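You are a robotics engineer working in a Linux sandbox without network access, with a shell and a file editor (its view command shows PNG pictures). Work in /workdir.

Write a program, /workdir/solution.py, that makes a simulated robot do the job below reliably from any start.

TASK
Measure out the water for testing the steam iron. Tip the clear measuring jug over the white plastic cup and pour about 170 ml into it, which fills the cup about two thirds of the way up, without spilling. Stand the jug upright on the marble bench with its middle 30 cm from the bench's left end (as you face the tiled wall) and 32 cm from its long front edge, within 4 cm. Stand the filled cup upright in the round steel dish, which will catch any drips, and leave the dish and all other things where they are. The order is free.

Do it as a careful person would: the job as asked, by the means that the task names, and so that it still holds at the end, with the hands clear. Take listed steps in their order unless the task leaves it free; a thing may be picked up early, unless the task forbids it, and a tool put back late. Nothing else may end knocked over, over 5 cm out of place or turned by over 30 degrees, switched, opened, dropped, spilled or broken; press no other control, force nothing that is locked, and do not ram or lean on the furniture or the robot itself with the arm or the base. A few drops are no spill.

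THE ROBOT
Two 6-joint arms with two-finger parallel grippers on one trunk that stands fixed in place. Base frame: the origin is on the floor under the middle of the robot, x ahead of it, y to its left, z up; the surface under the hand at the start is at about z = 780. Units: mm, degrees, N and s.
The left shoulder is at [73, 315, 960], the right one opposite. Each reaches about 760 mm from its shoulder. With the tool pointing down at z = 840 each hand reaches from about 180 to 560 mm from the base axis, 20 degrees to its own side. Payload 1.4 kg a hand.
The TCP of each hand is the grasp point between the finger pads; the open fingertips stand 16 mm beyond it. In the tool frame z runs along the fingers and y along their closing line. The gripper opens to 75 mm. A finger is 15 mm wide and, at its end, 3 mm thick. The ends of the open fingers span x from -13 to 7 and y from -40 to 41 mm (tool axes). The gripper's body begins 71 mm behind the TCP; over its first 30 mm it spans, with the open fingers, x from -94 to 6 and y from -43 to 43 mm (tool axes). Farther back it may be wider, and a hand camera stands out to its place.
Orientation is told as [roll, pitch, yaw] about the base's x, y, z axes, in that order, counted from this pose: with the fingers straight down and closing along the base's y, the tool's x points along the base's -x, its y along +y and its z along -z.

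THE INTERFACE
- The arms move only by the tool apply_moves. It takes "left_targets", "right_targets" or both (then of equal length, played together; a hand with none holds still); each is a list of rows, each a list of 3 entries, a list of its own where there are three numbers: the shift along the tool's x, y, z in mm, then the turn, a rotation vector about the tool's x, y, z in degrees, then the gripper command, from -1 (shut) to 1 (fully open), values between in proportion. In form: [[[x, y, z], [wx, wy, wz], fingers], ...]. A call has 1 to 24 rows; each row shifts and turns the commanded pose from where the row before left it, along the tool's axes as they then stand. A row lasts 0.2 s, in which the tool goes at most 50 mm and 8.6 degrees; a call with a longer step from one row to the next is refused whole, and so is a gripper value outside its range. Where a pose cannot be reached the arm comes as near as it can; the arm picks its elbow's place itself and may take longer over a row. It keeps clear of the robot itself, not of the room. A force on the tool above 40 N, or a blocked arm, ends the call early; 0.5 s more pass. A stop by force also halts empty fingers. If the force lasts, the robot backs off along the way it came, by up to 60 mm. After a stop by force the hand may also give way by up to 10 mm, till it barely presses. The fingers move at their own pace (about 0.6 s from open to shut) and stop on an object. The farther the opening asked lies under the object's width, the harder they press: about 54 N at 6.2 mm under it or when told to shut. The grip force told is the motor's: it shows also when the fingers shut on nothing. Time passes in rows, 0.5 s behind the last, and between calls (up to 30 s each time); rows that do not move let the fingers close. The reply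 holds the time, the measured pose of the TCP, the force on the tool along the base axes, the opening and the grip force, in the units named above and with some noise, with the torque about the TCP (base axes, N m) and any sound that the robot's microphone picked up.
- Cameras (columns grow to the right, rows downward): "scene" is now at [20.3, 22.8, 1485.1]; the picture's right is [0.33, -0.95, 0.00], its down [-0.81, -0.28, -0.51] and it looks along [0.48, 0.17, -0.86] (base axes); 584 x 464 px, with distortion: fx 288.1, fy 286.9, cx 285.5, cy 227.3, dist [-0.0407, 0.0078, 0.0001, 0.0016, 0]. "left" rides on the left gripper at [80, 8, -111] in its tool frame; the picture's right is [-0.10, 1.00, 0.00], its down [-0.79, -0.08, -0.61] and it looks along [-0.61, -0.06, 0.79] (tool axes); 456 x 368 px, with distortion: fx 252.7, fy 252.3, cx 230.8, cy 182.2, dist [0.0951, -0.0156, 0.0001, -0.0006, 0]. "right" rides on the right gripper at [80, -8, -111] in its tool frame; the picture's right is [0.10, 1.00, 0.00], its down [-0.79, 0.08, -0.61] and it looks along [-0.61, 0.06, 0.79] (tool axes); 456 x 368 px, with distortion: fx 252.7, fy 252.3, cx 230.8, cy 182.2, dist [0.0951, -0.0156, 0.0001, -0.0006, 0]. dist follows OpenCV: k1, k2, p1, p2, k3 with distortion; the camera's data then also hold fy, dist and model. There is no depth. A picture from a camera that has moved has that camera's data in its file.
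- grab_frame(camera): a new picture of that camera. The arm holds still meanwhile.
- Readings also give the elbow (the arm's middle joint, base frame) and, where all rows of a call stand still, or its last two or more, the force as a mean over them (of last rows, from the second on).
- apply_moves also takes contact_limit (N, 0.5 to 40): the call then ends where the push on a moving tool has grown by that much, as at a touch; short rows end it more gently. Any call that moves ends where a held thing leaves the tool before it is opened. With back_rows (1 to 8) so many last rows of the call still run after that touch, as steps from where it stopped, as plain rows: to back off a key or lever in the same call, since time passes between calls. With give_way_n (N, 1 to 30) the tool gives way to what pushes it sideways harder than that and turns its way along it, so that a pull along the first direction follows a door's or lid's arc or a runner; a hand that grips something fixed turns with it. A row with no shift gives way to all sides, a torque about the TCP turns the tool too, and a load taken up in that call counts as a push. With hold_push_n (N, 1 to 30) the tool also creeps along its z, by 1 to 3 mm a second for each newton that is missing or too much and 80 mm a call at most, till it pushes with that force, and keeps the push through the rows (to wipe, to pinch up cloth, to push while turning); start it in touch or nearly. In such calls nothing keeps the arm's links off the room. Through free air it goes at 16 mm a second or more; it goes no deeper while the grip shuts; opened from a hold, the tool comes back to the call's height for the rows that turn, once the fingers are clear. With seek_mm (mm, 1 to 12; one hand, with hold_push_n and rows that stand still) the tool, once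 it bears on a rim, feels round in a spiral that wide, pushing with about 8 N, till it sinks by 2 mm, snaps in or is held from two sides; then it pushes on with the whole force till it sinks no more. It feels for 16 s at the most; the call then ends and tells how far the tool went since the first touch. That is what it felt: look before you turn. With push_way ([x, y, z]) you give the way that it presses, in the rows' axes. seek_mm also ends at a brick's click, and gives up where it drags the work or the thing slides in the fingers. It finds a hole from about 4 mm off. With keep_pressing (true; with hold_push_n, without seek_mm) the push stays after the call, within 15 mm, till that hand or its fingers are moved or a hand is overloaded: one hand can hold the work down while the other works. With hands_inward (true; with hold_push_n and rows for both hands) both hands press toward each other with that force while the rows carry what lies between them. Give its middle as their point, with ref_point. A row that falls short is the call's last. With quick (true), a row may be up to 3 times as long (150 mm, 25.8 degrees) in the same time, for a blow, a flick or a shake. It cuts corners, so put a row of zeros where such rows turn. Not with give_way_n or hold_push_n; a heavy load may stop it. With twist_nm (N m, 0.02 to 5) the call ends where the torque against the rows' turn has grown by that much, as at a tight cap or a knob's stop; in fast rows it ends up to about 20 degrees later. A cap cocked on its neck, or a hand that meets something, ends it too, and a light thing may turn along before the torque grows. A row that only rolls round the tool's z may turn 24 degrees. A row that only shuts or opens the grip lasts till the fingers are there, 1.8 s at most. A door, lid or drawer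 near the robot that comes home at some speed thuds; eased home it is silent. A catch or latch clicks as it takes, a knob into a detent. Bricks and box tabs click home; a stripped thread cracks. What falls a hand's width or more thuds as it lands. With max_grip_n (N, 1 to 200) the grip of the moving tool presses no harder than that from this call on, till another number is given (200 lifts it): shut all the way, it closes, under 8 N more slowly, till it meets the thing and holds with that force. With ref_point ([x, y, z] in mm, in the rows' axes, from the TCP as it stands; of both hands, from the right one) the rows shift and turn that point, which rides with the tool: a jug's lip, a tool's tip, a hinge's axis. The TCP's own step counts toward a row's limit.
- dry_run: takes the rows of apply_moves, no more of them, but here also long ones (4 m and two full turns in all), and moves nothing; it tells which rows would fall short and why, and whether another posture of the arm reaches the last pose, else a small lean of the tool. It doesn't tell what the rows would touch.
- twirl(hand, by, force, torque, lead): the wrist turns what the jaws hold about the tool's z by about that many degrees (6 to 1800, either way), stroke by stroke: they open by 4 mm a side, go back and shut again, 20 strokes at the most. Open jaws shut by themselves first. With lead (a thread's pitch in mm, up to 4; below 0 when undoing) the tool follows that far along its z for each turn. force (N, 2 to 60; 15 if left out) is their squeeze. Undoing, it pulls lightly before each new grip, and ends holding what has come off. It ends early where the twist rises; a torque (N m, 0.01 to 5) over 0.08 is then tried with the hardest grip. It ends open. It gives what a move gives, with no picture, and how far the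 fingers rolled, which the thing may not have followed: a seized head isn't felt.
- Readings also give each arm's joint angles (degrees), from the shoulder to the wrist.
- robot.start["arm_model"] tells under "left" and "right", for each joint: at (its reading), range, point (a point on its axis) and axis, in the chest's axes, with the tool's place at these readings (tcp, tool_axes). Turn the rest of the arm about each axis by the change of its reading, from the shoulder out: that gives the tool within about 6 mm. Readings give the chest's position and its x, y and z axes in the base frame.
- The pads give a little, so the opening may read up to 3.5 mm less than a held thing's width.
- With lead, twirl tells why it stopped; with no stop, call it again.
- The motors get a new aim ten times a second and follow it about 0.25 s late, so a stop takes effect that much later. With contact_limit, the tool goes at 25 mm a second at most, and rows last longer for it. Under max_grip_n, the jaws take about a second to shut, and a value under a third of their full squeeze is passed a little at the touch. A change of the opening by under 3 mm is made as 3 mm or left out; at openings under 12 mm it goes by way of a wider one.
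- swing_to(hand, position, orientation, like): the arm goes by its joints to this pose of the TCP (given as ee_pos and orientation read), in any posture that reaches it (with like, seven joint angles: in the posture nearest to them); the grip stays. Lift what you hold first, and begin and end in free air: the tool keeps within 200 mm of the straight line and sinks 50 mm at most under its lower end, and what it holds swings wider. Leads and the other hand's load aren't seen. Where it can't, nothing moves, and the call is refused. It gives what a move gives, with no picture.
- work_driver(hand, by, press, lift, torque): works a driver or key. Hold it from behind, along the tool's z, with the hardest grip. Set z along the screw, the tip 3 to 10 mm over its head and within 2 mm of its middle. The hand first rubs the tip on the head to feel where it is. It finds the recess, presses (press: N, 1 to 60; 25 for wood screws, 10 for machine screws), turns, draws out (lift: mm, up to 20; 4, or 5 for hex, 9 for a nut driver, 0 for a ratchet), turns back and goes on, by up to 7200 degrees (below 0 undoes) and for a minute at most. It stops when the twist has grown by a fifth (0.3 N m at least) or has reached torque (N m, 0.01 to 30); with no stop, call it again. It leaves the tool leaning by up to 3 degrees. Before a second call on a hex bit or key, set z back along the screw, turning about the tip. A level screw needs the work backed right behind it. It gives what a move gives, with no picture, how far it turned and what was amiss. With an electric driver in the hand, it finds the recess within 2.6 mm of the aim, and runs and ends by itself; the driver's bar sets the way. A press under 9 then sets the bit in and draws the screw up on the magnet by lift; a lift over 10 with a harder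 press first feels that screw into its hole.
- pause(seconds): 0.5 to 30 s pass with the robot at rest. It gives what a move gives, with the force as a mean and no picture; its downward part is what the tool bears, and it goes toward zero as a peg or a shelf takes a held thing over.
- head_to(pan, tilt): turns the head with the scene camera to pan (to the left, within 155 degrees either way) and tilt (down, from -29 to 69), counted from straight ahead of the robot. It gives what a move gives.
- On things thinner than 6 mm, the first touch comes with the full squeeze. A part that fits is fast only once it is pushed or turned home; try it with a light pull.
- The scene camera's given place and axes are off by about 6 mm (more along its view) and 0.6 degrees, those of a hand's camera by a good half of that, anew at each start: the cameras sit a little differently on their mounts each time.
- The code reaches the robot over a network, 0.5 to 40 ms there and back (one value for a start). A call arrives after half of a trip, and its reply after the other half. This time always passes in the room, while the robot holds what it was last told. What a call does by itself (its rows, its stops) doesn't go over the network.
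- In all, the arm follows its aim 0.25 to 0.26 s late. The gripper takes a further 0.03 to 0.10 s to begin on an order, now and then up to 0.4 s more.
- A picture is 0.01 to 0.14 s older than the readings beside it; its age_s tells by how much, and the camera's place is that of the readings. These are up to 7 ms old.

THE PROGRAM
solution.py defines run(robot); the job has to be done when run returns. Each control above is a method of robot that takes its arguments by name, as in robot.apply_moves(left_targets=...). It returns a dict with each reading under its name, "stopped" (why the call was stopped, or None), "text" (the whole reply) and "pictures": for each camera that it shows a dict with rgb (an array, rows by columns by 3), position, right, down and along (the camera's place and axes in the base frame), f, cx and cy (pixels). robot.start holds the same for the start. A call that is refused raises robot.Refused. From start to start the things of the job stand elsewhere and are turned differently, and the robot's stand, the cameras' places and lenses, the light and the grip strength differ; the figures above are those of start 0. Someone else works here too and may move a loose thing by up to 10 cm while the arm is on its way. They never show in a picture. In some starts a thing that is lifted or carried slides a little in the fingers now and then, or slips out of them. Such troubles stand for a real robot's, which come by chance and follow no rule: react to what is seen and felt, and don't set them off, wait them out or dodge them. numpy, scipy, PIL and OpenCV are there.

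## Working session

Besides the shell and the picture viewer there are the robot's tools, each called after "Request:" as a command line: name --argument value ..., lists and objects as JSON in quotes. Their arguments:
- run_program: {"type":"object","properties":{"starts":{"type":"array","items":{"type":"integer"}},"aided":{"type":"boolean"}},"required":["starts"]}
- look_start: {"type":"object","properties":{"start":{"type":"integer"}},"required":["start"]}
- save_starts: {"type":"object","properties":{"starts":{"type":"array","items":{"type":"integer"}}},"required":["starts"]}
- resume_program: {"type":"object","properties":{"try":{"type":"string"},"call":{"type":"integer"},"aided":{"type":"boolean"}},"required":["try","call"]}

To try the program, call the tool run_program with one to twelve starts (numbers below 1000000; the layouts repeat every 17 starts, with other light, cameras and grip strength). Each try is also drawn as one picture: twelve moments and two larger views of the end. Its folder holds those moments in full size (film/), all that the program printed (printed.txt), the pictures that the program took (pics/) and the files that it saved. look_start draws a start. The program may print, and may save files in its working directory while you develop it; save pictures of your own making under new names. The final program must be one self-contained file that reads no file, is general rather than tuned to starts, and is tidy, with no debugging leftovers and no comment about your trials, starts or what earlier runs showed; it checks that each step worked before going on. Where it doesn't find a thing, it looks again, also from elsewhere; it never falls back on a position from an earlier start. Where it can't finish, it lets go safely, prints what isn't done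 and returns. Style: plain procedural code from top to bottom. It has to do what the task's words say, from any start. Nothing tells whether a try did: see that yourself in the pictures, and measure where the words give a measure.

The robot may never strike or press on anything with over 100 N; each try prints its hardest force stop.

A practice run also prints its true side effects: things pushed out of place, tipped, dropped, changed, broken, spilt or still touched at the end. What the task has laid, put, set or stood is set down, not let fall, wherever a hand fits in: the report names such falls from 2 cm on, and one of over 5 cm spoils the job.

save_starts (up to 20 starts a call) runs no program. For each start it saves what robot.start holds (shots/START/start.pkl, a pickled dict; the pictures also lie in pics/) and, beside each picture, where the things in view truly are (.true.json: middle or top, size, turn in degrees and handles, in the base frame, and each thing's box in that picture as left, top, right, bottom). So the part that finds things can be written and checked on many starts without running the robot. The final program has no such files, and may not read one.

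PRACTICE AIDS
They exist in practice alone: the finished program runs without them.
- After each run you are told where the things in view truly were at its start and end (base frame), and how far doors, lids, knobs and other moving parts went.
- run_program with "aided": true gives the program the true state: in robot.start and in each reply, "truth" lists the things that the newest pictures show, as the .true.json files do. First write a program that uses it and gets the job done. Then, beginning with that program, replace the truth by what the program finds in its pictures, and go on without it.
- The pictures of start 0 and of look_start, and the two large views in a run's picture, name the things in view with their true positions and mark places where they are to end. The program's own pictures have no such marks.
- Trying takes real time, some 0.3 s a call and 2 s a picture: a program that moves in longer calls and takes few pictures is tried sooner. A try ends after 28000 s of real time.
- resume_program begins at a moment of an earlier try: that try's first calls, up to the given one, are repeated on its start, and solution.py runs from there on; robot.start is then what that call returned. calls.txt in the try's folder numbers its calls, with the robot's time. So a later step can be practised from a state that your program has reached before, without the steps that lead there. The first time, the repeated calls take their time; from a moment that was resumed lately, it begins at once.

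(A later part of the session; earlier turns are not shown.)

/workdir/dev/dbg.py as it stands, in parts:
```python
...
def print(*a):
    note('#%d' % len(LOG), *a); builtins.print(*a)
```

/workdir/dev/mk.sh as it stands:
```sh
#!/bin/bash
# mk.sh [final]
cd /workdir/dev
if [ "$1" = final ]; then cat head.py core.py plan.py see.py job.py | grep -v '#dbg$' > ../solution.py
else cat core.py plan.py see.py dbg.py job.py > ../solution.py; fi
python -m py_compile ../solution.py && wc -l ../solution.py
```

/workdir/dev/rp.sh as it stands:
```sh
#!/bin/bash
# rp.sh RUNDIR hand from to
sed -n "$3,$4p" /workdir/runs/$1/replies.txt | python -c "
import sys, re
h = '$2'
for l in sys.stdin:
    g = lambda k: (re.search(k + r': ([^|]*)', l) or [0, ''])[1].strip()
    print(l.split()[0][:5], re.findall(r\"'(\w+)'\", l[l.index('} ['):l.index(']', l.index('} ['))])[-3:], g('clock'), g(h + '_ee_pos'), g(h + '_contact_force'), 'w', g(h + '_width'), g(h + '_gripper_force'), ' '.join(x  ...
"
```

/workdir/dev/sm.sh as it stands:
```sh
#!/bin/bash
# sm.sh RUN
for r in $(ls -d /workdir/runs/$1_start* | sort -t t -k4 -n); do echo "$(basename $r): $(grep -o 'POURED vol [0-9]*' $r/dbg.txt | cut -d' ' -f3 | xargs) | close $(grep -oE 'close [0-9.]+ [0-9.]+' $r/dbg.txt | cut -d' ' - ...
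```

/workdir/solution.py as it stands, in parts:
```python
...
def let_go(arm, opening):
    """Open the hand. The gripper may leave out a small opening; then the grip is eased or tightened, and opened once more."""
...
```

Request:
run_program --starts '[205,30,64,131,154,171]' --aided true

```text
start 205: the program ran to its end; ended at 237 s after 168 calls; force stops 0; side effects: none; picture: runs/081_start205/film.png
truly, at the start (base frame, mm): measuring jug middle [568.0, 210.0, 852.0], turned -138.0 degrees; plastic cup middle [414.0, 42.0, 830.0], turned 167.0 degrees; marble bench top top [810.0, 110.0, 780.0], turned -90.0 degrees; screw dish top [514.0, -225.0, 794.0], turned -90.0 degrees; steel parts dish middle [514.0, -225.0, 801.0], turned -90.0 degrees
truly, at the end (base frame, mm): measuring jug middle [707.0, 205.0, 852.0], turned -104.0 degrees; plastic cup middle [516.0, -225.0, 844.0], turned 134.0 degrees; marble bench top top [810.0, 110.0, 780.0], turned -90.0 degrees
truly, parts that move: large fibre router front antenna turns from 4 (shut) to 95 (open) degrees: 4.4 at the start, 4.4 to 4.4 on the way, 4.4 at the end
A step did not work: the cup has slid in the fingers

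start 30: the program ran to its end; ended at 336 s after 219 calls; force stops 0; side effects: none; picture: runs/081_start30/film.png
truly, at the start (base frame, mm): measuring jug middle [127.0, 587.0, 852.0], turned 131.0 degrees; plastic cup middle [277.0, 202.0, 830.0], turned -39.0 degrees; screw dish top [456.0, 149.0, 794.0], turned -81.0 degrees; steel parts dish middle [456.0, 149.0, 801.0], turned -81.0 degrees
truly, at the end (base frame, mm): measuring jug middle [246.0, 603.0, 852.0], turned 122.0 degrees; plastic cup middle [449.0, 147.0, 844.0], turned -69.0 degrees; marble bench top top [389.0, 615.0, 780.0], turned -45.0 degrees
truly, parts that move: large fibre router front antenna turns from 4 (shut) to 95 (open) degrees: 4.4 at the start, 4.4 to 4.4 on the way, 4.4 at the end; bit case lid turns from 0 (shut) to 165 (open) degrees: -0 at the start, -0 to -0 on the way, -0 at the end
A step did not work: the jug has slid in the fingers

start 64: the program ran to its end; ended at 236 s after 169 calls; force stops 0; side effects: none; picture: runs/081_start64/film.png
truly, at the start (base frame, mm): measuring jug middle [127.0, 587.0, 852.0], turned 131.0 degrees; plastic cup middle [277.0, 202.0, 830.0], turned -39.0 degrees; screw dish top [456.0, 149.0, 794.0], turned -81.0 degrees; steel parts dish middle [456.0, 149.0, 801.0], turned -81.0 degrees
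truly, at the end (base frame, mm): measuring jug middle [241.0, 603.0, 852.0], turned 123.0 degrees; plastic cup middle [454.0, 149.0, 844.0], turned -70.0 degrees; marble bench top top [389.0, 615.0, 780.0], turned -45.0 degrees
truly, parts that move: large fibre router front antenna turns from 4 (shut) to 95 (open) degrees: 4.4 at the start, 4.4 to 4.4 on the way, 4.4 at the end; bit case lid turns from 0 (shut) to 165 (open) degrees: -0 at the start, -0 to -0 on the way, -0 at the end

start 131: the program ran to its end; ended at 243 s after 187 calls; force stops 0; side effects: none; picture: runs/081_start131/film.png
truly, at the start (base frame, mm): measuring jug middle [512.0, 399.0, 852.0], turned 133.0 degrees; plastic cup middle [427.0, 83.0, 830.0], turned 139.0 degrees; marble bench top top [760.0, 160.0, 780.0], turned -90.0 degrees; screw dish top [434.0, -165.0, 794.0], turned -87.0 degrees; steel parts dish middle [434.0, -165.0, 801.0], turned -87.0 degrees
truly, at the end (base frame, mm): measuring jug middle [653.0, 250.0, 852.0], turned 87.0 degrees; plastic cup middle [437.0, -168.0, 844.0], turned 137.0 degrees; marble bench top top [760.0, 160.0, 780.0], turned -90.0 degrees; screw dish top [434.0, -165.0, 794.0], turned -87.0 degrees
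truly, parts that move: large fibre router front antenna turns from 4 (shut) to 95 (open) degrees: 4.4 at the start, 4.4 to 4.4 on the way, 4.4 at the end

start 154: the program ran to its end; ended at 197 s after 150 calls; force stops 0; side effects: none; picture: runs/081_start154/film.png
truly, at the start (base frame, mm): measuring jug middle [568.0, 210.0, 852.0], turned -138.0 degrees; plastic cup middle [414.0, 42.0, 830.0], turned 167.0 degrees; marble bench top top [810.0, 110.0, 780.0], turned -90.0 degrees; screw dish top [514.0, -225.0, 794.0], turned -90.0 degrees; steel parts dish middle [514.0, -225.0, 801.0], turned -90.0 degrees
truly, at the end (base frame, mm): measuring jug middle [712.0, 199.0, 852.0], turned -105.0 degrees; plastic cup middle [510.0, -224.0, 844.0], turned 133.0 degrees; marble bench top top [810.0, 110.0, 780.0], turned -90.0 degrees
truly, parts that move: large fibre router front antenna turns from 4 (shut) to 95 (open) degrees: 4.4 at the start, 4.4 to 4.4 on the way, 4.4 at the end

start 171: the program ran to its end; ended at 198 s after 149 calls; force stops 0; side effects: none; picture: runs/081_start171/film.png
truly, at the start (base frame, mm): measuring jug middle [568.0, 210.0, 852.0], turned -138.0 degrees; plastic cup middle [414.0, 42.0, 830.0], turned 167.0 degrees; marble bench top top [810.0, 110.0, 780.0], turned -90.0 degrees; screw dish top [514.0, -225.0, 794.0], turned -90.0 degrees; steel parts dish middle [514.0, -225.0, 801.0], turned -90.0 degrees
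truly, at the end (base frame, mm): measuring jug middle [714.0, 189.0, 852.0], turned -108.0 degrees; plastic cup middle [512.0, -217.0, 844.0], turned 134.0 degrees; marble bench top top [810.0, 110.0, 780.0], turned -90.0 degrees
truly, parts that move: large fibre router front antenna turns from 4 (shut) to 95 (open) degrees: 4.4 at the start, 4.4 to 4.4 on the way, 4.4 at the end
```

```bash
cd /workdir/dev
./mk.sh final; cp ../solution.py old/final_081.py; ./mk.sh; ./sm.sh 081 | cut -c1-200; python lv.py 081
```

```text
1290 ../solution.py
1353 ../solution.py
081_start131: 174 | close 0.59 0.63 0.57 0.61 0.66 0.69 0.65 | over 0.61 0.57 | watch 0.64 | jugfit 0.33 cupfit 0.52
     WIDTH 9.80 8.60 51.90 [ 0.1 -2.7  6.4]
     TRUE [[675.0, 253.0, 852.0], 98.0, 0] slid True
081_start154: 170 | close 0.51 0.51 0.71 0.74 0.69 | over 0.62 | watch 0.69 | jugfit 0.44 cupfit 0.57
081_start171: 175 | close 0.54 0.46 0.7 0.76 0.7 | over 0.67 | watch 0.68 | jugfit 0.46 cupfit 0.61
081_start205: 167 | close 0.49 0.5 0.62 0.66 0.62 0.7 0.68 0.67 | over 0.59 | watch 0.52 | jugfit 0.39 cupfit 0.52
     WIDTH 69.40 71.50 9.50 [-1.3 -1.8 -7.4]
     A step did not work: the cup has slid in the fingers
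081_start30: 177 | close 0.48 0.55 0.52 0.56 0.75 0.73 0.73 | over 0.57 0.57 | watch 0.68 0.67 | jugfit 0.38 cupfit 0.55
     WIDTH 9.90 19.80 2.20 [ 0.4 -2.2 -2.5]
     TRUE [[129.0, 587.0, 854.0], 128.0, 3] slid True
     A step did not work: the jug has slid in the fingers
081_start64: 169 | close 0.5 0.53 0.73 0.65 0.76 | over 0.54 | watch 0.61 | jugfit 0.39 cupfit 0.57
081_start30 pic 156_right fit 0.67 level 68.5 mm vol 177 ml
081_start64 pic 107_right fit 0.63 level 65.5 mm vol 167 ml
081_start131 pic 104_right fit 0.62 level 67.5 mm vol 174 ml
081_start154 pic 097_right fit 0.67 level 66.5 mm vol 170 ml
081_start171 pic 098_right fit 0.68 level 67.0 mm vol 172 ml
081_start205 pic 097_right fit 0.58 level 65.5 mm vol 167 ml
```

Request:
run_program --starts '[216,217,218,219,220,221,222,223,224,225,226,227]' --aided true

```text
start 216: the program ran to its end; ended at 194 s after 145 calls; force stops 0; side effects: none; picture: runs/082_start216/film.png
truly, at the start (base frame, mm): measuring jug middle [512.0, 399.0, 852.0], turned 133.0 degrees; plastic cup middle [427.0, 83.0, 830.0], turned 139.0 degrees; marble bench top top [760.0, 160.0, 780.0], turned -90.0 degrees; screw dish top [434.0, -165.0, 794.0], turned -87.0 degrees; steel parts dish middle [434.0, -165.0, 801.0], turned -87.0 degrees
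truly, at the end (base frame, mm): measuring jug middle [664.0, 249.0, 852.0], turned 96.0 degrees; plastic cup middle [435.0, -165.0, 844.0], turned 86.0 degrees; marble bench top top [760.0, 160.0, 780.0], turned -90.0 degrees
truly, parts that move: large fibre router front antenna turns from 4 (shut) to 95 (open) degrees: 4.4 at the start, 4.4 to 4.4 on the way, 4.4 at the end

start 217: the program ran to its end; ended at 262 s after 176 calls; force stops 0; side effects: none; picture: runs/082_start217/film.png
truly, at the start (base frame, mm): measuring jug middle [127.0, 587.0, 852.0], turned 131.0 degrees; plastic cup middle [277.0, 202.0, 830.0], turned -39.0 degrees; screw dish top [456.0, 149.0, 794.0], turned -81.0 degrees; steel parts dish middle [456.0, 149.0, 801.0], turned -81.0 degrees
truly, at the end (base frame, mm): measuring jug middle [244.0, 611.0, 852.0], turned 123.0 degrees; plastic cup middle [451.0, 144.0, 844.0], turned -75.0 degrees; marble bench top top [389.0, 615.0, 780.0], turned -45.0 degrees
truly, parts that move: large fibre router front antenna turns from 4 (shut) to 95 (open) degrees: 4.4 at the start, 4.4 to 4.4 on the way, 4.4 at the end; bit case lid turns from 0 (shut) to 165 (open) degrees: -0 at the start, -0 to -0 on the way, -0 at the end

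start 218: the program ran to its end; ended at 196 s after 143 calls; force stops 0; side effects: none; picture: runs/082_start218/film.png
truly, at the start (base frame, mm): measuring jug middle [532.0, 253.0, 852.0], turned 37.0 degrees; plastic cup middle [430.0, 71.0, 830.0], turned -112.0 degrees; marble bench top top [760.0, 160.0, 780.0], turned -90.0 degrees; screw dish top [406.0, -160.0, 794.0], turned 63.0 degrees; steel parts dish middle [406.0, -160.0, 801.0], turned 63.0 degrees
truly, at the end (base frame, mm): measuring jug middle [649.0, 255.0, 852.0], turned 92.0 degrees; plastic cup middle [405.0, -163.0, 844.0], turned -108.0 degrees; marble bench top top [760.0, 160.0, 780.0], turned -90.0 degrees
truly, parts that move: large fibre router front antenna turns from 4 (shut) to 95 (open) degrees: 4.4 at the start, 4.4 to 4.4 on the way, 4.4 at the end

start 219: the program ran to its end; ended at 273 s after 175 calls; force stops 0; side effects: none; picture: runs/082_start219/film.png
truly, at the start (base frame, mm): measuring jug middle [428.0, 267.0, 852.0], turned 118.0 degrees; plastic cup middle [473.0, -24.0, 830.0], turned 48.0 degrees; marble bench top top [710.0, 160.0, 780.0], turned -90.0 degrees; screw dish top [430.0, -216.0, 794.0], turned -20.0 degrees; steel parts dish middle [430.0, -216.0, 801.0], turned -20.0 degrees; iron heel cover middle [842.0, -393.0, 813.0], turned -112.0 degrees
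truly, at the end (base frame, mm): measuring jug middle [593.0, 262.0, 852.0], turned 97.0 degrees; plastic cup middle [430.0, -217.0, 844.0], turned 57.0 degrees; marble bench top top [710.0, 160.0, 780.0], turned -90.0 degrees; screw dish top [430.0, -216.0, 794.0], turned -20.0 degrees
truly, parts that move: large fibre router front antenna turns from 4 (shut) to 95 (open) degrees: 4.4 at the start, 4.4 to 4.4 on the way, 4.4 at the end; bit case lid turns from 0 (shut) to 165 (open) degrees: -0 at the start, -0 to -0 on the way, -0 at the end
A step did not work: the left hand does not see clearly what it is to take

start 220: the program ran to its end; ended at 208 s after 140 calls; force stops 0; side effects: none; picture: runs/082_start220/film.png
truly, at the start (base frame, mm): measuring jug middle [600.0, 232.0, 852.0], turned -157.0 degrees; plastic cup middle [582.0, 80.0, 830.0], turned 141.0 degrees; marble bench top top [760.0, 160.0, 780.0], turned -90.0 degrees; screw dish top [465.0, -233.0, 794.0], turned -99.0 degrees; steel parts dish middle [465.0, -233.0, 801.0], turned -99.0 degrees
truly, at the end (base frame, mm): measuring jug middle [659.0, 240.0, 852.0], turned -126.0 degrees; plastic cup middle [469.0, -233.0, 844.0], turned 131.0 degrees; marble bench top top [760.0, 160.0, 780.0], turned -90.0 degrees; screw dish top [465.0, -233.0, 794.0], turned -99.0 degrees
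truly, parts that move: large fibre router front antenna turns from 4 (shut) to 95 (open) degrees: 4.4 at the start, 4.4 to 4.4 on the way, 4.4 at the end; bit case lid turns from 0 (shut) to 165 (open) degrees: -0 at the start, -0 to -0 on the way, -0 at the end

start 221: the program ran to its end; ended at 207 s after 146 calls; force stops 0; side effects: none; picture: runs/082_start221/film.png
truly, at the start (base frame, mm): measuring jug middle [513.0, 380.0, 852.0], turned -144.0 degrees; plastic cup middle [418.0, 80.0, 830.0], turned -14.0 degrees; marble bench top top [760.0, 160.0, 780.0], turned -90.0 degrees; screw dish top [484.0, -141.0, 794.0], turned 176.0 degrees; steel parts dish middle [484.0, -141.0, 801.0], turned 176.0 degrees
truly, at the end (base frame, mm): measuring jug middle [654.0, 253.0, 852.0], turned -100.0 degrees; plastic cup middle [483.0, -142.0, 844.0], turned -37.0 degrees; marble bench top top [760.0, 160.0, 780.0], turned -90.0 degrees
truly, parts that move: large fibre router front antenna turns from 4 (shut) to 95 (open) degrees: 4.4 at the start, 4.4 to 4.4 on the way, 4.4 at the end

start 222: the program ran to its end; ended at 274 s after 190 calls; force stops 0; side effects: spilled 22 ml or g; something was spilt; picture: runs/082_start222/film.png
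truly, at the start (base frame, mm): measuring jug middle [568.0, 210.0, 852.0], turned -138.0 degrees; plastic cup middle [414.0, 42.0, 830.0], turned 167.0 degrees; marble bench top top [810.0, 110.0, 780.0], turned -90.0 degrees; screw dish top [514.0, -225.0, 794.0], turned -90.0 degrees; steel parts dish middle [514.0, -225.0, 801.0], turned -90.0 degrees
truly, at the end (base frame, mm): measuring jug middle [699.0, 198.0, 852.0], turned -81.0 degrees; plastic cup middle [513.0, -224.0, 844.0], turned 139.0 degrees; marble bench top top [810.0, 110.0, 780.0], turned -90.0 degrees
truly, parts that move: large fibre router front antenna turns from 4 (shut) to 95 (open) degrees: 4.4 at the start, 4.4 to 4.4 on the way, 4.4 at the end
A step did not work: the left hand lost its hold

start 223: the program ran to its end; ended at 192 s after 139 calls; force stops 0; side effects: none; picture: runs/082_start223/film.png
truly, at the start (base frame, mm): measuring jug middle [471.0, 197.0, 852.0], turned 102.0 degrees; plastic cup middle [566.0, -99.0, 830.0], turned 93.0 degrees; marble bench top top [778.0, 226.0, 780.0], turned -45.0 degrees; screw dish top [762.0, -167.0, 794.0], turned -18.0 degrees; steel parts dish middle [762.0, -167.0, 801.0], turned -18.0 degrees
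truly, at the end (base frame, mm): measuring jug middle [636.0, 226.0, 852.0], turned 91.0 degrees; plastic cup middle [768.0, -167.0, 844.0], turned 82.0 degrees; marble bench top top [778.0, 226.0, 780.0], turned -45.0 degrees; screw dish top [762.0, -167.0, 794.0], turned -18.0 degrees
truly, parts that move: large fibre router front antenna turns from 4 (shut) to 95 (open) degrees: 4.4 at the start, 4.4 to 4.4 on the way, 4.4 at the end

start 224: the program ran to its end; ended at 193 s after 139 calls; force stops 0; side effects: none; picture: runs/082_start224/film.png
truly, at the start (base frame, mm): measuring jug middle [465.0, 337.0, 852.0], turned -130.0 degrees; plastic cup middle [479.0, 64.0, 830.0], turned 81.0 degrees; marble bench top top [710.0, 160.0, 780.0], turned -90.0 degrees; screw dish top [439.0, -106.0, 794.0], turned 5.0 degrees; steel parts dish middle [439.0, -106.0, 801.0], turned 5.0 degrees
truly, at the end (base frame, mm): measuring jug middle [619.0, 245.0, 852.0], turned -112.0 degrees; plastic cup middle [440.0, -103.0, 844.0], turned 91.0 degrees; marble bench top top [710.0, 160.0, 780.0], turned -90.0 degrees
truly, parts that move: large fibre router front antenna turns from 4 (shut) to 95 (open) degrees: 4.4 at the start, 4.4 to 4.4 on the way, 4.4 at the end

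start 225: the program ran to its end; ended at 203 s after 140 calls; force stops 0; side effects: none; picture: runs/082_start225/film.png
truly, at the start (base frame, mm): measuring jug middle [542.0, 297.0, 852.0], turned -71.0 degrees; plastic cup middle [526.0, 62.0, 830.0], turned -68.0 degrees; marble bench top top [710.0, 160.0, 780.0], turned -90.0 degrees; screw dish top [412.0, -232.0, 794.0], turned -121.0 degrees; steel parts dish middle [412.0, -232.0, 801.0], turned -121.0 degrees; iron heel cover middle [842.0, -393.0, 813.0], turned -112.0 degrees
truly, at the end (base frame, mm): measuring jug middle [597.0, 243.0, 852.0], turned -125.0 degrees; plastic cup middle [423.0, -225.0, 844.0], turned -68.0 degrees; marble bench top top [710.0, 160.0, 780.0], turned -90.0 degrees; screw dish top [412.0, -232.0, 794.0], turned -121.0 degrees
truly, parts that move: large fibre router front antenna turns from 4 (shut) to 95 (open) degrees: 4.4 at the start, 4.4 to 4.4 on the way, 4.4 at the end; bit case lid turns from 0 (shut) to 165 (open) degrees: -0 at the start, -0 to -0 on the way, -0 at the end

start 226: the program ran to its end; ended at 200 s after 140 calls; force stops 0; side effects: none; picture: runs/082_start226/film.png
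truly, at the start (base frame, mm): measuring jug middle [535.0, 290.0, 852.0], turned -82.0 degrees; plastic cup middle [482.0, 39.0, 830.0], turned 11.0 degrees; marble bench top top [710.0, 110.0, 780.0], turned -90.0 degrees; screw dish top [393.0, -173.0, 794.0], turned -89.0 degrees; steel parts dish middle [393.0, -173.0, 801.0], turned -89.0 degrees
truly, at the end (base frame, mm): measuring jug middle [608.0, 194.0, 852.0], turned -138.0 degrees; plastic cup middle [391.0, -169.0, 844.0], turned 31.0 degrees; marble bench top top [710.0, 110.0, 780.0], turned -90.0 degrees
truly, parts that move: large fibre router front antenna turns from 4 (shut) to 95 (open) degrees: 4.4 at the start, 4.4 to 4.4 on the way, 4.4 at the end

start 227: the program ran to its end; ended at 503 s after 290 calls; force stops 0; side effects: spilled 7 ml or g; something was spilt; picture: runs/082_start227/film.png
truly, at the start (base frame, mm): measuring jug middle [473.0, 254.0, 852.0], turned 49.0 degrees; plastic cup middle [383.0, -127.0, 830.0], turned -160.0 degrees; marble bench top top [710.0, 10.0, 780.0], turned -90.0 degrees; screw dish top [412.0, -332.0, 794.0], turned -83.0 degrees; steel parts dish middle [412.0, -332.0, 801.0], turned -83.0 degrees
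truly, at the end (base frame, mm): measuring jug middle [626.0, 103.0, 852.0], turned 79.0 degrees; plastic cup middle [404.0, -337.0, 844.0], turned -177.0 degrees; marble bench top top [710.0, 10.0, 780.0], turned -90.0 degrees; screw dish top [412.0, -332.0, 794.0], turned -83.0 degrees; steel parts dish middle [412.0, -332.0, 801.0], turned -83.0 degrees
truly, parts that move: large fibre router front antenna turns from 4 (shut) to 95 (open) degrees: 4.4 at the start, 4.4 to 4.4 on the way, 4.4 at the end; bit case lid turns from 0 (shut) to 165 (open) degrees: -0 at the start, -0 to -0 on the way, -0 at the end
A step did not work: the left hand lost its hold
A step did not work: the handle of the jug is out of reach
A step did not work: the handle of the jug is out of reach
A step did not work: the handle of the jug is out of reach
A step did not work: the handle of the jug is out of reach
A step did not work: the handle of the jug is out of reach
A step did not work: the handle of the jug is out of reach
A step did not work: the handle of the jug is out of reach
A step did not work: the handle of the jug is out of reach
A step did not work: the right hand was stopped: stopped in row 8 (right hand): the held thing left the tool; the commanded pose is now the measured one
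```

```bash
cd /workdir/dev; cat > tt.py <<'E'
import pickle, sys, numpy as np
L=pickle.load(open('/workdir/runs/%s/log.pkl'%sys.argv[1],'rb'))
for i,l in list(enumerate(L))[int(sys.argv[2]):int(sys.argv[3])]:
    t={x['name']:x for x in l['truth'] or []}
    j=t.get('measuring jug'); c=t.get('plastic cup')
    print(i,l['cam'],l['tag'],l['arms']['left']['r']['clock'], j and (j['centre'],j['yaw'],j['tilt']), c and (c['centre'],c.get('tilt')))
E
for s in 222 227; do echo == $s; grep -v "^scan dish\|^scan cup\|^wl\|^   jug" ../runs/082_start$s/dbg.txt | cut -c1-200 | head -22; python tt.py 082_start$s 3 9; n=$(grep -n "lift_jug" ../runs/082_start$s/replies.txt | head -1 | cut -d: -f1); ./rp.sh 082_start$s left $n $((n+15)); done
```

```text
== 222
scan jug [(([575.5, 217.8, 783.5]), (0.46), 83), False]
jug off [-125.5   17.8    0. ] cup off [-99.3 272.4   0. ]
[0.57 0.57 0.57 0.25] over 0.6 [23.7 -5.6 17.5] 44.44 82.45
[0.51 0.47 0.48 0.47] [0.51 0.47 0.47 0.47] close 80.00 0.51 [-10.7  -5.4 -17.7] [ 0.2 -4.3 -4.1] 80.65
close 42.00 0.44 [-0.1 -1.7  1.1] [-0.4  0.1  0.5] 80.42
 50.8 l grasp [499.5 159.6 869. ] e [ 0.4  0.7 -2.6] [0.1 0.5 0.5] trim [ 0.1  0.6 -0.2  0.5  0.9 -0.2] w 9.90
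[0.69 0.69 0.27 0.21] watch 0.69 [14.1 14.  10.2] [ 1.1 -2.7  0. ] onset 47.73
 72.4 l lifted [493.5 161.6 900.2] e [ -5.6   2.7 -13.4] [0.7 3.1 0.7] trim [ 0.  -0.4 -0.4 -1.1 -0.7 -0.5] w 9.60
-2 0 0 -4 -5 -6 -4 -4 -5 -3 0 0 1 L145 b[0, -35, 0] gap36 room24
[0.47 0.46 0.47 0.47] [0.48 0.46 0.44 0.47]    jug 0.48 cup 0.68 lip [-39.4  -3.7  70.3] rot [0.2 4.6 3.4] 
WIDTH 9.90 8.60 50.90 [ 0.4 -0.2  1.7]
  then 8.60 50.40 [ 0.4 -0.3  1.7]
POURED vol 175 cup 0.64 hold [  5.7  18.2 -11.2] offset [-6.9  1.3 19.6]
-3 -5 -4 -4 -5 -2 -4 -2 -3 STOP swing_to stopped (left hand): the held thing left the tool; the commanded pose is now the measured one
#27 A step did not work: the left hand lost its hold
scan jug [(([568.4,  -0.6, 783.5]), (0.53), 58), None]
jug off [-128.5 -206.3    0. ] cup off [-101.4  272.1    0. ]
[0.51 0.51 0.50 0.51] over 0.5 [ 16.8 -17.7  22.3] 77.02 56.33
[0.40 0.27 0.29 0.41] [0.41 0.27 0.29 0.41] close 80.00 0.41 [ -3.6  -7.1 -10.6] [-3.9 -3.5 -0.9] 58.38
close 42.00 0.43 [ 0.8 -1.5 -2.4] [-1.7 -0.2 -0.8] 57.78
180.5 l grasp [533.3 -96.  879.5] e [ 1.  -0.   2.5] [ 0.8 -0.9 -0.3] trim [ 0.6  0.5  0.1  0.4  0.2 -0. ] w 9.60
184.3 l lifted [530.9 -92.8 906.2] e [ -1.4   3.2 -12.8] [1.  1.5 0. ] trim [ 0.  -0.7 -0.1 -0.6  0.8  0. ] w 9.60
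3 left serve_jug close_in 42.2 ([568.0, 210.0, 852.0], -138.0, 0) ([414.0, 42.0, 830.0], 0)
4 scene serve_jug 50.8 ([573.0, 206.0, 852.0], -133.0, 0) ([414.0, 42.0, 830.0], 0)
5 right serve_jug 67.8 ([573.0, 206.0, 852.0], -133.0, 0) ([414.0, 42.0, 830.0], 0)
6 right serve_jug pour 84.3 ([262.0, 13.0, 941.0], -171.0, 34) ([414.0, 42.0, 830.0], 0)
7 right serve_jug pour 86.9 ([257.0, 24.0, 942.0], -174.0, 30) ([414.0, 42.0, 830.0], 0)
8 right serve_jug pour 88.3 ([273.0, 25.0, 927.0], -174.0, 33) ([414.0, 42.0, 830.0], 0)
swing ['lift_jug', 'bear', 'swing_to'] 69.3 [504.0, 160.5, 873.7] [-1.8, -0.6, -5.3] w 9.6 50.8 
swing ['lift_jug', 'bear', 'swing_to'] 70.1 [504.9, 163.1, 875.9] [0.2, 1.2, -9.2] w 9.6 50.0 
swing ['lift_jug', 'bear', 'swing_to'] 70.9 [500.1, 165.7, 882.8] [0.4, -0.7, -11.5] w 9.6 50.5 
swing ['lift_jug', 'bear', 'swing_to'] 71.6 [491.9, 162.8, 894.2] [0.1, 0.7, -13.5] w 9.6 50.3 
swing ['lift_jug', 'bear', 'swing_to'] 72.4 [493.5, 161.6, 900.2] [0.2, 0.6, -10.9] w 9.6 49.9 
swing ['carry', 'bear', 'swing_to'] 74.9 [482.9, 146.1, 942.3] [1.5, 0.4, -12.5] w 9.6 49.8 
swing ['carry', 'bear', 'swing_to'] 75.7 [463.2, 129.0, 972.5] [5.4, -0.1, -8.9] w 9.6 50.2 
swing ['carry', 'bear', 'swing_to'] 76.5 [439.9, 113.6, 996.9] [0.1, 0.5, -9.1] w 9.6 50.0 
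swing ['carry', 'bear', 'swing_to'] 77.3 [408.3, 98.0, 1008.4] [7.0, -2.2, -7.3] w 9.6 49.7 
swing ['carry', 'bear', 'swing_to'] 78.0 [374.7, 80.2, 1011.8] [4.2, -1.4, -7.6] w 9.6 49.8 
swing ['carry', 'bear', 'swing_to'] 78.8 [341.0, 65.8, 1010.9] [6.3, -2.3, -5.8] w 9.6 49.6 
swing ['carry', 'bear', 'swing_to'] 79.6 [306.7, 52.5, 1012.4] [1.4, -2.2, -2.8] w 9.6 50.5 
swing ['carry', 'bear', 'swing_to'] 80.4 [271.8, 39.1, 1012.5] [5.1, -4.7, -4.1] w 9.6 49.5 
swing ['carry', 'bear', 'swing_to'] 81.2 [236.8, 25.8, 1011.0] [4.4, -3.4, -5.1] w 9.6 50.3 
swing ['carry', 'bear', 'swing_to'] 82.0 [216.4, 18.9, 1009.6] [2.0, -1.4, -5.5] w 9.6 49.8 
swing ['carry', 'bear', 'swing_to'] 82.8 [203.4, 13.8, 1009.3] [0.7, 1.2, -3.5] w 9.6 49.8 
== 227
scan jug [(([448.7, 248.8, 781.8]), (0.59), 87), False]
jug off [-147.3  138.8    0. ] cup off [-27.1 205.    0. ]
[0.59 0.59 0.59 0.59] over 0.6 [24.1 -2.7  9.6] -134.07 82.20
[0.60 0.59 0.59 0.57] [0.60 0.59 0.59 0.59] close 80.00 0.6 [10.7  7.9 -0.7] [ 4.6 -3.   3.7] 80.19
close 42.00 0.57 [-3.9 -1.5  2.3] [ 0.  -0.3 -0.4] 80.02
 46.3 l grasp [521.3 315.  860.8] e [ 0.9 -0.9  2.4] [-1.4  0.5  0.8] trim [-0.6  0.3  0.3  0.5 -0.4  0.2] w 9.80
[0.74 0.75 0.30 0.75] watch 0.75 [ 13.3 -20.4  -4.1] [-1.9  0.  -1.5] onset 47.91
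 61.6 l lifted [518.6 314.4 892.7] e [-1.8 -1.5 -7.7] [ 0.6  1.2 -0.1] trim [ 0.1 -0.4 -0.  -0.3 -1.2 -0.5] w 9.80
4 -0 STOP swing_to stopped (left hand): the held thing left the tool; the commanded pose is now the measured one
WIDTH 9.80 0.00 38.30 [ 5.7  0.6 20.1]
  then 0.00 38.70 [ 5.7  0.8 20.2]
#6 A step did not work: the left hand lost its hold
scan jug [(([497.5, 189.5, 781.5]), (0.54), 84), None]
jug off [-88.6  84.    0. ] cup off [-27.  205.1   0. ]
[0.61 0.61 0.60 0.61] over 0.6 [ 23.7 -10.    9.9] -179.04 81.05
#8 A step did not work: the handle of the jug is out of reach
scan jug [(([497.5, 189.6, 781.2]), (0.55), 84), (([498.4, 189.7, 780. ]), (0.54), 84)]
jug off [-86.5  79.7   0. ] cup off [-27.5 205.3   0. ]
[0.61 0.62 0.62 0.62] over 0.59 [21.9 -6.5 11.1] -179.74 81.67
#10 A step did not work: the handle of the jug is out of reach
scan jug [(([497.8, 189.5, 780.9]), (0.55), 84), (([498.5, 189.7, 780. ]), (0.54), 84)]
jug off [-86.2  79.6   0. ] cup off [-27.  205.1   0. ]
3 left serve_jug close_in 37.6 ([473.0, 254.0, 852.0], 49.0, 0) ([383.0, -127.0, 830.0], 0)
4 scene serve_jug 46.3 ([473.0, 254.0, 853.0], 48.0, 0) ([383.0, -127.0, 830.0], 0)
5 right serve_jug 57.0 ([473.0, 253.0, 853.0], 48.0, 1) ([383.0, -127.0, 830.0], 0)
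6 scene survey 89.6 ([524.0, 183.0, 852.0], 3.0, 0) ([383.0, -127.0, 830.0], 0)
7 left serve_jug 96.9 ([524.0, 183.0, 852.0], 3.0, 0) ([383.0, -127.0, 830.0], 0)
8 scene survey 105.7 ([524.0, 183.0, 852.0], 3.0, 0) ([383.0, -127.0, 830.0], 0)
swing ['lift_jug', 'bear', 'swing_to'] 58.5 [523.5, 317.2, 858.2] [-3.4, -2.2, -3.0] w 9.8 49.5 
swing ['lift_jug', 'bear', 'swing_to'] 59.3 [513.9, 311.8, 854.5] [-3.3, -1.2, -8.9] w 9.8 49.8 
swing ['lift_jug', 'bear', 'swing_to'] 60.1 [515.0, 312.2, 868.0] [-0.4, -1.4, -11.1] w 9.8 49.6 
swing ['lift_jug', 'bear', 'swing_to'] 60.8 [519.2, 313.5, 892.9] [-0.6, -0.2, -10.9] w 9.8 50.2 
swing ['lift_jug', 'bear', 'swing_to'] 61.6 [518.6, 314.4, 892.7] [0.5, -0.7, -10.5] w 9.8 49.6 
swing ['carry', 'bear', 'swing_to'] 62.4 [543.5, 287.7, 904.8] [-8.6, -2.2, -5.8] w 9.8 49.5 
swing ['carry', 'bear', 'swing_to'] 63.2 [561.1, 254.9, 900.4] [-4.5, -0.4, -6.5] w 9.8 49.6 
swing ['carry', 'bear', 'swing_to'] 64.4 [583.9, 220.7, 920.5] [-1.3, -0.1, 0.5] w 0.0 38.3  stopped (left hand): the held thing left the tool; the commanded pose is now the measured one

pause ['carry', 'bear', 'check'] 65.6 [583.9, 220.9, 920.6] [-0.6, -0.1, -0.1] w 0.0 38.7 
swing ['bear', 'check', 'swing_to'] 66.3 [584.2, 221.4, 920.4] [-1.3, -0.6, -0.1] w 0.0 38.6 
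apply ['let_go', 'set_fingers', 'send'] 68.0 [587.1, 224.4, 920.8] [0.8, -0.3, -0.1] w 38.1 0.1 
apply ['withdraw', 'follow', 'send'] 70.8 [548.0, 274.1, 927.7] [0.9, -1.0, -0.1] w 38.1 0.1 
swing ['withdraw', 'bear', 'swing_to'] 71.5 [547.4, 273.8, 927.8] [-0.7, -1.7, -0.2] w 38.1 0.1 
apply ['travel', 'follow', 'send'] 76.9 [547.5, 273.8, 928.1] [-0.2, -0.9, -1.2] w 38.1 0.2 
apply ['travel', 'follow', 'send'] 80.6 [547.5, 274.1, 928.2] [-0.7, -0.8, -1.1] w 38.1 0.1 
apply ['travel', 'follow', 'send'] 86.0 [213.3, 553.4, 1036.1] [1.7, 2.1, 1.9] w 38.1 0.1 
```

```bash
cd /workdir/dev; grep -H "lost its hold\|left the tool" ../runs/*/printed.txt | cut -c9-120; echo; ls ../runs | awk -F_ '$1>=46' | wc -l; echo; grep -H "WIDTH [0-9]\.\|WIDTH 10" ../runs/*/dbg.txt | cut -c9-140 | sed 's/dbg.txt://' | awk '{$1=$1};1' | cut -c1-110 | tail -50
```

```text
044_start6/printed.txt:A step did not work: the left hand lost its hold
045_start6/printed.txt:A step did not work: the left hand lost its hold
046_start1/printed.txt:A step did not work: the left hand lost its hold
047_start15/printed.txt:A step did not work: the left hand lost its hold
047_start15/printed.txt:A step did not work: the left hand lost its hold
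059_start44/printed.txt:A step did not work: the right hand was stopped: stopped in row 15 (right hand): the hel
064_start67/printed.txt:A step did not work: the left hand lost its hold
065_start77/printed.txt:A step did not work: the left hand lost its hold
069_start127/printed.txt:A step did not work: the left hand lost its hold
070_start131/printed.txt:A step did not work: the left hand lost its hold
078_start205/printed.txt:A step did not work: the left hand lost its hold
082_start222/printed.txt:A step did not work: the left hand lost its hold
082_start227/printed.txt:A step did not work: the left hand lost its hold
082_start227/printed.txt:A step did not work: the right hand was stopped: stopped in row 8 (right hand): the hel

187

046_start1/WIDTH 9.80 0.00 38.80 [24. 0.4 66.5]
046_start1/WIDTH 9.80 11.00 0.90 [ 6.8 -0.6 6.6]
046_start7/WIDTH 9.70 11.00 53.50 [5.8 6.2 6.6]
047_start15/-2 WIDTH 9.90 26.60 0.00 [ 8.9 -1.2 15.6]
047_start15/WIDTH 9.90 25.00 0.00 [ 6.3 -0.8 14.7]
047_start15/WIDTH 9.90 16.60 0.90 [-7.6 -7.9 -2.6]
056_start16/WIDTH 9.80 17.00 38.80 [15.8 0.8 30.3]
056_start2/WIDTH 9.70 23.20 2.90 [ 2.8 -1.9 1.6]
057_start30/WIDTH 9.90 18.00 1.70 [ 5.2 -4.6 -1.2]
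057_start32/2 3 WIDTH 9.50 24.80 9.50 [ 6.7 -1.9 13.4]
057_start38/WIDTH 9.90 21.10 1.90 [14.3 1.2 17.6]
057_start38/WIDTH 9.80 24.40 1.60 [12.7 2.5 12. ]
057_start38/WIDTH 9.80 21.70 2.00 [10.9 -1. 17. ]
061_start51/WIDTH 9.70 15.80 26.60 [12.7 5.2 14.2]
064_start67/WIDTH 9.80 0.00 43.70 [14.3 -1.8 29.8]
064_start68/WIDTH 9.80 12.60 1.20 [ 0.1 -0.9 1.1]
065_start77/WIDTH 9.60 19.20 1.40 [-0.8 -1.3 -6.3]
065_start77/WIDTH 9.60 20.40 4.00 [ 3. -1.3 2. ]
070_start126/WIDTH 9.70 8.70 57.80 [-1.3 0.7 0.3]
070_start131/WIDTH 9.80 0.00 40.60 [-11.5 23.6 21.8]
071_start154/wl 0.69 t 111.4 tilt 56.8 meas 56.9 vol 154 rate 16 sleep 0.64 WIDTH 10.00 9.00 50.00 [-1.4 0.5 -
071_start32/WIDTH 9.40 8.30 54.60 [-0.2 1.1 5.3]
078_start205/WIDTH 9.90 14.40 0.10 [19.4 -0.7 37. ]
081_start131/WIDTH 9.80 8.60 51.90 [ 0.1 -2.7 6.4]
081_start30/WIDTH 9.90 19.80 2.20 [ 0.4 -2.2 -2.5]
082_start222/WIDTH 9.90 8.60 50.90 [ 0.4 -0.2 1.7]
082_start222/-4 WIDTH 9.60 30.70 5.40 [ 2.2 2.9 -1.7]
082_start227/WIDTH 9.80 0.00 38.30 [ 5.7 0.6 20.1]
```

```bash
cd /workdir/dev; n=$(grep -n "left the tool" ../runs/082_start222/replies.txt | head -1 | cut -d: -f1); ./rp.sh 082_start222 left $((n-12)) $((n+1)); grep -n "left the tool" ../runs/082_start227/replies.txt | head -1 | tr '|' '\n' | grep -i "sound\|heard\|thud"; python - <<'E'
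import glob,re,collections
D=collections.defaultdict(list)
for f in sorted(glob.glob('/workdir/runs/0[5-8]*/dbg.txt')):
    n=int(f.split('/')[3].split('start')[1]); L=re.findall(r'L(\d+) b',open(f).read())
    if len(L)==2: D[n%17].append('/'.join(L))
for k in sorted(D): print(k,dict(collections.Counter(D[k])))
E
```

```text
swing ['tip', 'bear', 'swing_to'] 110.3 [181.0, 25.5, 990.6] [4.0, -1.8, -6.3] w 8.6 49.7 
apply ['travel', 'follow', 'send'] 115.9 [181.1, 25.6, 990.7] [3.1, -1.9, -4.6] w 8.6 49.7 
apply ['travel', 'follow', 'send'] 120.5 [180.9, 25.7, 990.4] [1.9, -1.2, -4.4] w 8.6 50.0 
swing ['carry', 'bear', 'swing_to'] 124.0 [193.4, 13.9, 1030.8] [0.8, -1.4, -10.8] w 8.6 50.3 
swing ['carry', 'bear', 'swing_to'] 124.8 [209.8, -0.9, 1037.7] [-0.4, 0.9, -8.4] w 9.0 50.0 
swing ['carry', 'bear', 'swing_to'] 125.6 [237.6, -22.3, 1046.1] [-0.4, 2.6, -5.8] w 9.0 50.0 
swing ['carry', 'bear', 'swing_to'] 126.4 [271.0, -42.5, 1047.1] [-4.1, 4.7, -9.8] w 9.0 50.5 
swing ['carry', 'bear', 'swing_to'] 127.2 [308.5, -55.2, 1046.2] [-4.7, 4.0, -8.1] w 9.0 49.8 
swing ['carry', 'bear', 'swing_to'] 128.0 [348.7, -60.6, 1049.6] [-5.2, 5.0, -9.2] w 9.0 49.6 
swing ['carry', 'bear', 'swing_to'] 128.8 [388.1, -57.8, 1047.9] [-4.5, 3.2, -8.5] w 9.0 49.7 
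swing ['carry', 'bear', 'swing_to'] 129.6 [427.1, -49.6, 1050.0] [-6.8, 6.4, -9.1] w 9.0 50.1 
swing ['carry', 'bear', 'swing_to'] 130.4 [464.2, -35.9, 1048.8] [-8.3, 5.5, -9.9] w 9.0 49.6 
swing ['carry', 'bear', 'swing_to'] 131.5 [505.5, -24.7, 1070.4] [1.6, -0.9, 1.7] w 0.0 38.8  heard: thud   stopped (left hand): the held thing left the tool; the commanded pose is now the measured one

swing ['bear', 'check', 'swing_to'] 132.2 [505.5, -24.6, 1070.5] [0.1, 1.2, 0.1] w 0.0 38.3 
0 {'80/145': 2, '80/80': 1, '145/145': 2}
1 {'80/145': 3, '145/145': 6, '80/80': 1}
2 {'42/42': 7}
3 {'42/42': 4, '80/42': 1}
4 {'42/42': 6}
5 {'42/42': 5, '42/80': 1, '80/42': 1}
6 {'42/42': 4}
7 {'42/42': 4}
8 {'42/42': 8}
9 {'42/42': 4}
10 {'145/145': 6}
11 {'42/42': 1, '80/145': 3}
12 {'42/42': 7}
13 {'42/42': 6, '42/80': 1}
14 {'42/42': 5}
15 {'42/42': 8}
16 {'42/42': 5}
```

```bash
cd /workdir/dev; cat > hh.py <<'E'
import pickle, glob, numpy as np, sys, re
out=[]
for f in sorted(glob.glob('/workdir/runs/*/log.pkl')):
    n=f.split('/')[3]
    if int(n[:3])<int(sys.argv[1]): continue
    L=pickle.load(open(f,'rb'))
    if not L or not L[0]['truth']: continue
    k=[i for i,l in enumerate(L) if 'lower_jug' in l['tag']]
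    t=open(f.replace('log.pkl','dbg.txt')).read()
    if len(k)==2 and 'slid True' not in t:
        j={x['name']:x for x in L[k[0]]['truth']}.get('measuring jug')
        if j: out.append((j['centre'][2]-852.4,j['tilt'],n))
a=np.array([o[:2] for o in out]); print(len(a),np.percentile(a[:,0],[0,5,25,50,75,95,100]),np.percentile(a[:,1],[0,50,95,100])); print(sorted(out)[:5],sorted(out)[-5:])
E
timeout 550 python hh.py 57; python - <<'E'
import glob,re,numpy as np
v=[]
for f in sorted(glob.glob('/workdir/runs/0[5-8]*/dbg.txt')):
    t=open(f).read()
    if 'WIDTH 9' in t or 'WIDTH 10' in t: continue
    for m in re.finditer(r'^((?:-?\d+ )+)L42',t,re.M): v.append(min(int(x) for x in m[1].split()))
    
print(len(v),np.percentile(v,[0,5,25,50,75,100]))
v=[float(m[1]) for f in glob.glob('/workdir/runs/0[5-8]*/dbg.txt') for m in re.finditer(r'lifted .*? e \[ *\S+ +\S+ +(\S+?) *\]',open(f).read())]
print(len(v),np.percentile(v,[0,5,25,50,75,100]))
E
cat cov.py | head -50
```

```text
78 [21.6  27.3  37.85 43.6  48.6  52.6  53.6 ] [ 0.  4.  8. 17.]
[(21.600000000000023, 2, '081_start154'), (22.600000000000023, 2, '081_start205'), (24.600000000000023, 2, '082_start224'), (25.600000000000023, 6, '061_start47'), (27.600000000000023, 2, '061_start52')] [(52.60000000000002, 5, '061_start57'), (52.60000000000002, 5, '065_start74'), (52.60000000000002, 5, '065_start80'), (53.60000000000002, 5, '064_start61'), (53.60000000000002, 6, '064_start67')]
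139 [-21. -17. -12.  -6.  -3.   1.]
122 [-60.9   -13.375  -9.3    -8.     -5.325  -1.7  ]
exec(open('/workdir/dev/vis.py').read())
exec(''.join(l for l in open('/workdir/dev/job.py') if not l.endswith('#dbg\n')))
import collections
rng = np.random.default_rng(int(sys.argv[2]) if len(sys.argv) > 2 else 0)
def jolt(r):
    return r * np.sqrt(rng.uniform(0.15, 1)) * way(rng.uniform(0, 360))
def valid(S):
    for n, r in (('jug', 55), ('cup', 35), ('dish', 70)):
        d = S[n] - S['corner']
        if d @ way(S['depth']) < r or d @ way(S['depth'] - 90) < r: return False
    h = S['jug'] + GRIP_POINT[0] * way(S['spout'])
    return flat(S['jug'] - S['cup']) > 110 and flat(S['jug'] - S['dish']) > 150 and flat(S['cup'] - S['dish']) > 120 and flat(h - S['cup']) > 60
def trial(S):
    out = {}
    try:
        p = plan_look('left', S['jug'] + 80 * UP, S); out['look'] = joints_for('left', *p)[1]
        side = plan_side(S)
        pose = holding((S['jug'], S['spout'], 0.0), side, 0.0)
        out['grip'] = min(joints_for('left', *q)[1] for q in (pose, drawn_back(pose, 58)))
        out['gripgap'] = gap_to(np.vstack([arm_balls('left', q) for q in (pose, drawn_back(pose, 58))]), obstacles(S, 'cup', 'dish'))
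        w = jug_weight(80.0); on = pouring_onset(80.0)
        out['lift'] = loaded_room(raised(pose, 42), w, jug_load_centre(side))[0]
        spout, watch = plan_pour(S, side, w, on)
        end = pouring(S['cup'], spout, on - 17, 0.0)
        plan_carry((S['jug'] + 42 * UP, S['spout'], 0.0), end, side, w, obstacles(S, 'cup', 'dish'), arm_balls('right', watch)); out['c1'] = WHY['carry']
        S2 = dict(S); S2['jug'], S2['spout'], _ = plan_stand(S, side, w - 1.7)
        out['standgap'] = gap_to(jug_balls((S2['jug'], S2['spout'], 0.0)), obstacles(S, 'cup', 'dish'))
        plan_carry(end, (S2['jug'] + 42 * UP, S2['spout'], 0.0), side, w - 1.7, obstacles(S, 'cup', 'dish'), arm_balls('right', parked('right', -80))); out['c2'] = WHY['carry']
        lean, take, put = plan_cup(S2)
        for n, foot, toward in (('take', S['cup'], take), ('put', S['dish'] + 14 * UP, put)):
            out[n] = min(joints_for('right', *cup_pose(foot + r * UP, toward, lean))[1] for r in (0, 80))
    except Trouble as t:
        out['FAIL'] = str(t)
    return out
import re
def bad(o):
    b = [k + ' %.0f' % v for k, v in o.items() if not isinstance(v, str) and v < 0]
    for k in ('c1', 'c2'):
        if k in o:
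            g, r = map(int, re.search(r'gap(-?\d+) room(-?\d+)', o[k]).groups())
            if g < 5 or r < 0: b.append(k + ' ' + o[k])
    return b + ([o['FAIL']] if 'FAIL' in o else [])
what = sys.argv[1]; n = 0; nb = 0; nf = 0
for i in range(17):
    S0 = layout(i)
    for k in range(5):
        for _ in range(100):
            S = dict(S0)
            if what == 'goal':
                S['jug'], S['spout'], _ = plan_stand(S0, plan_side(S0), 6.0)
```

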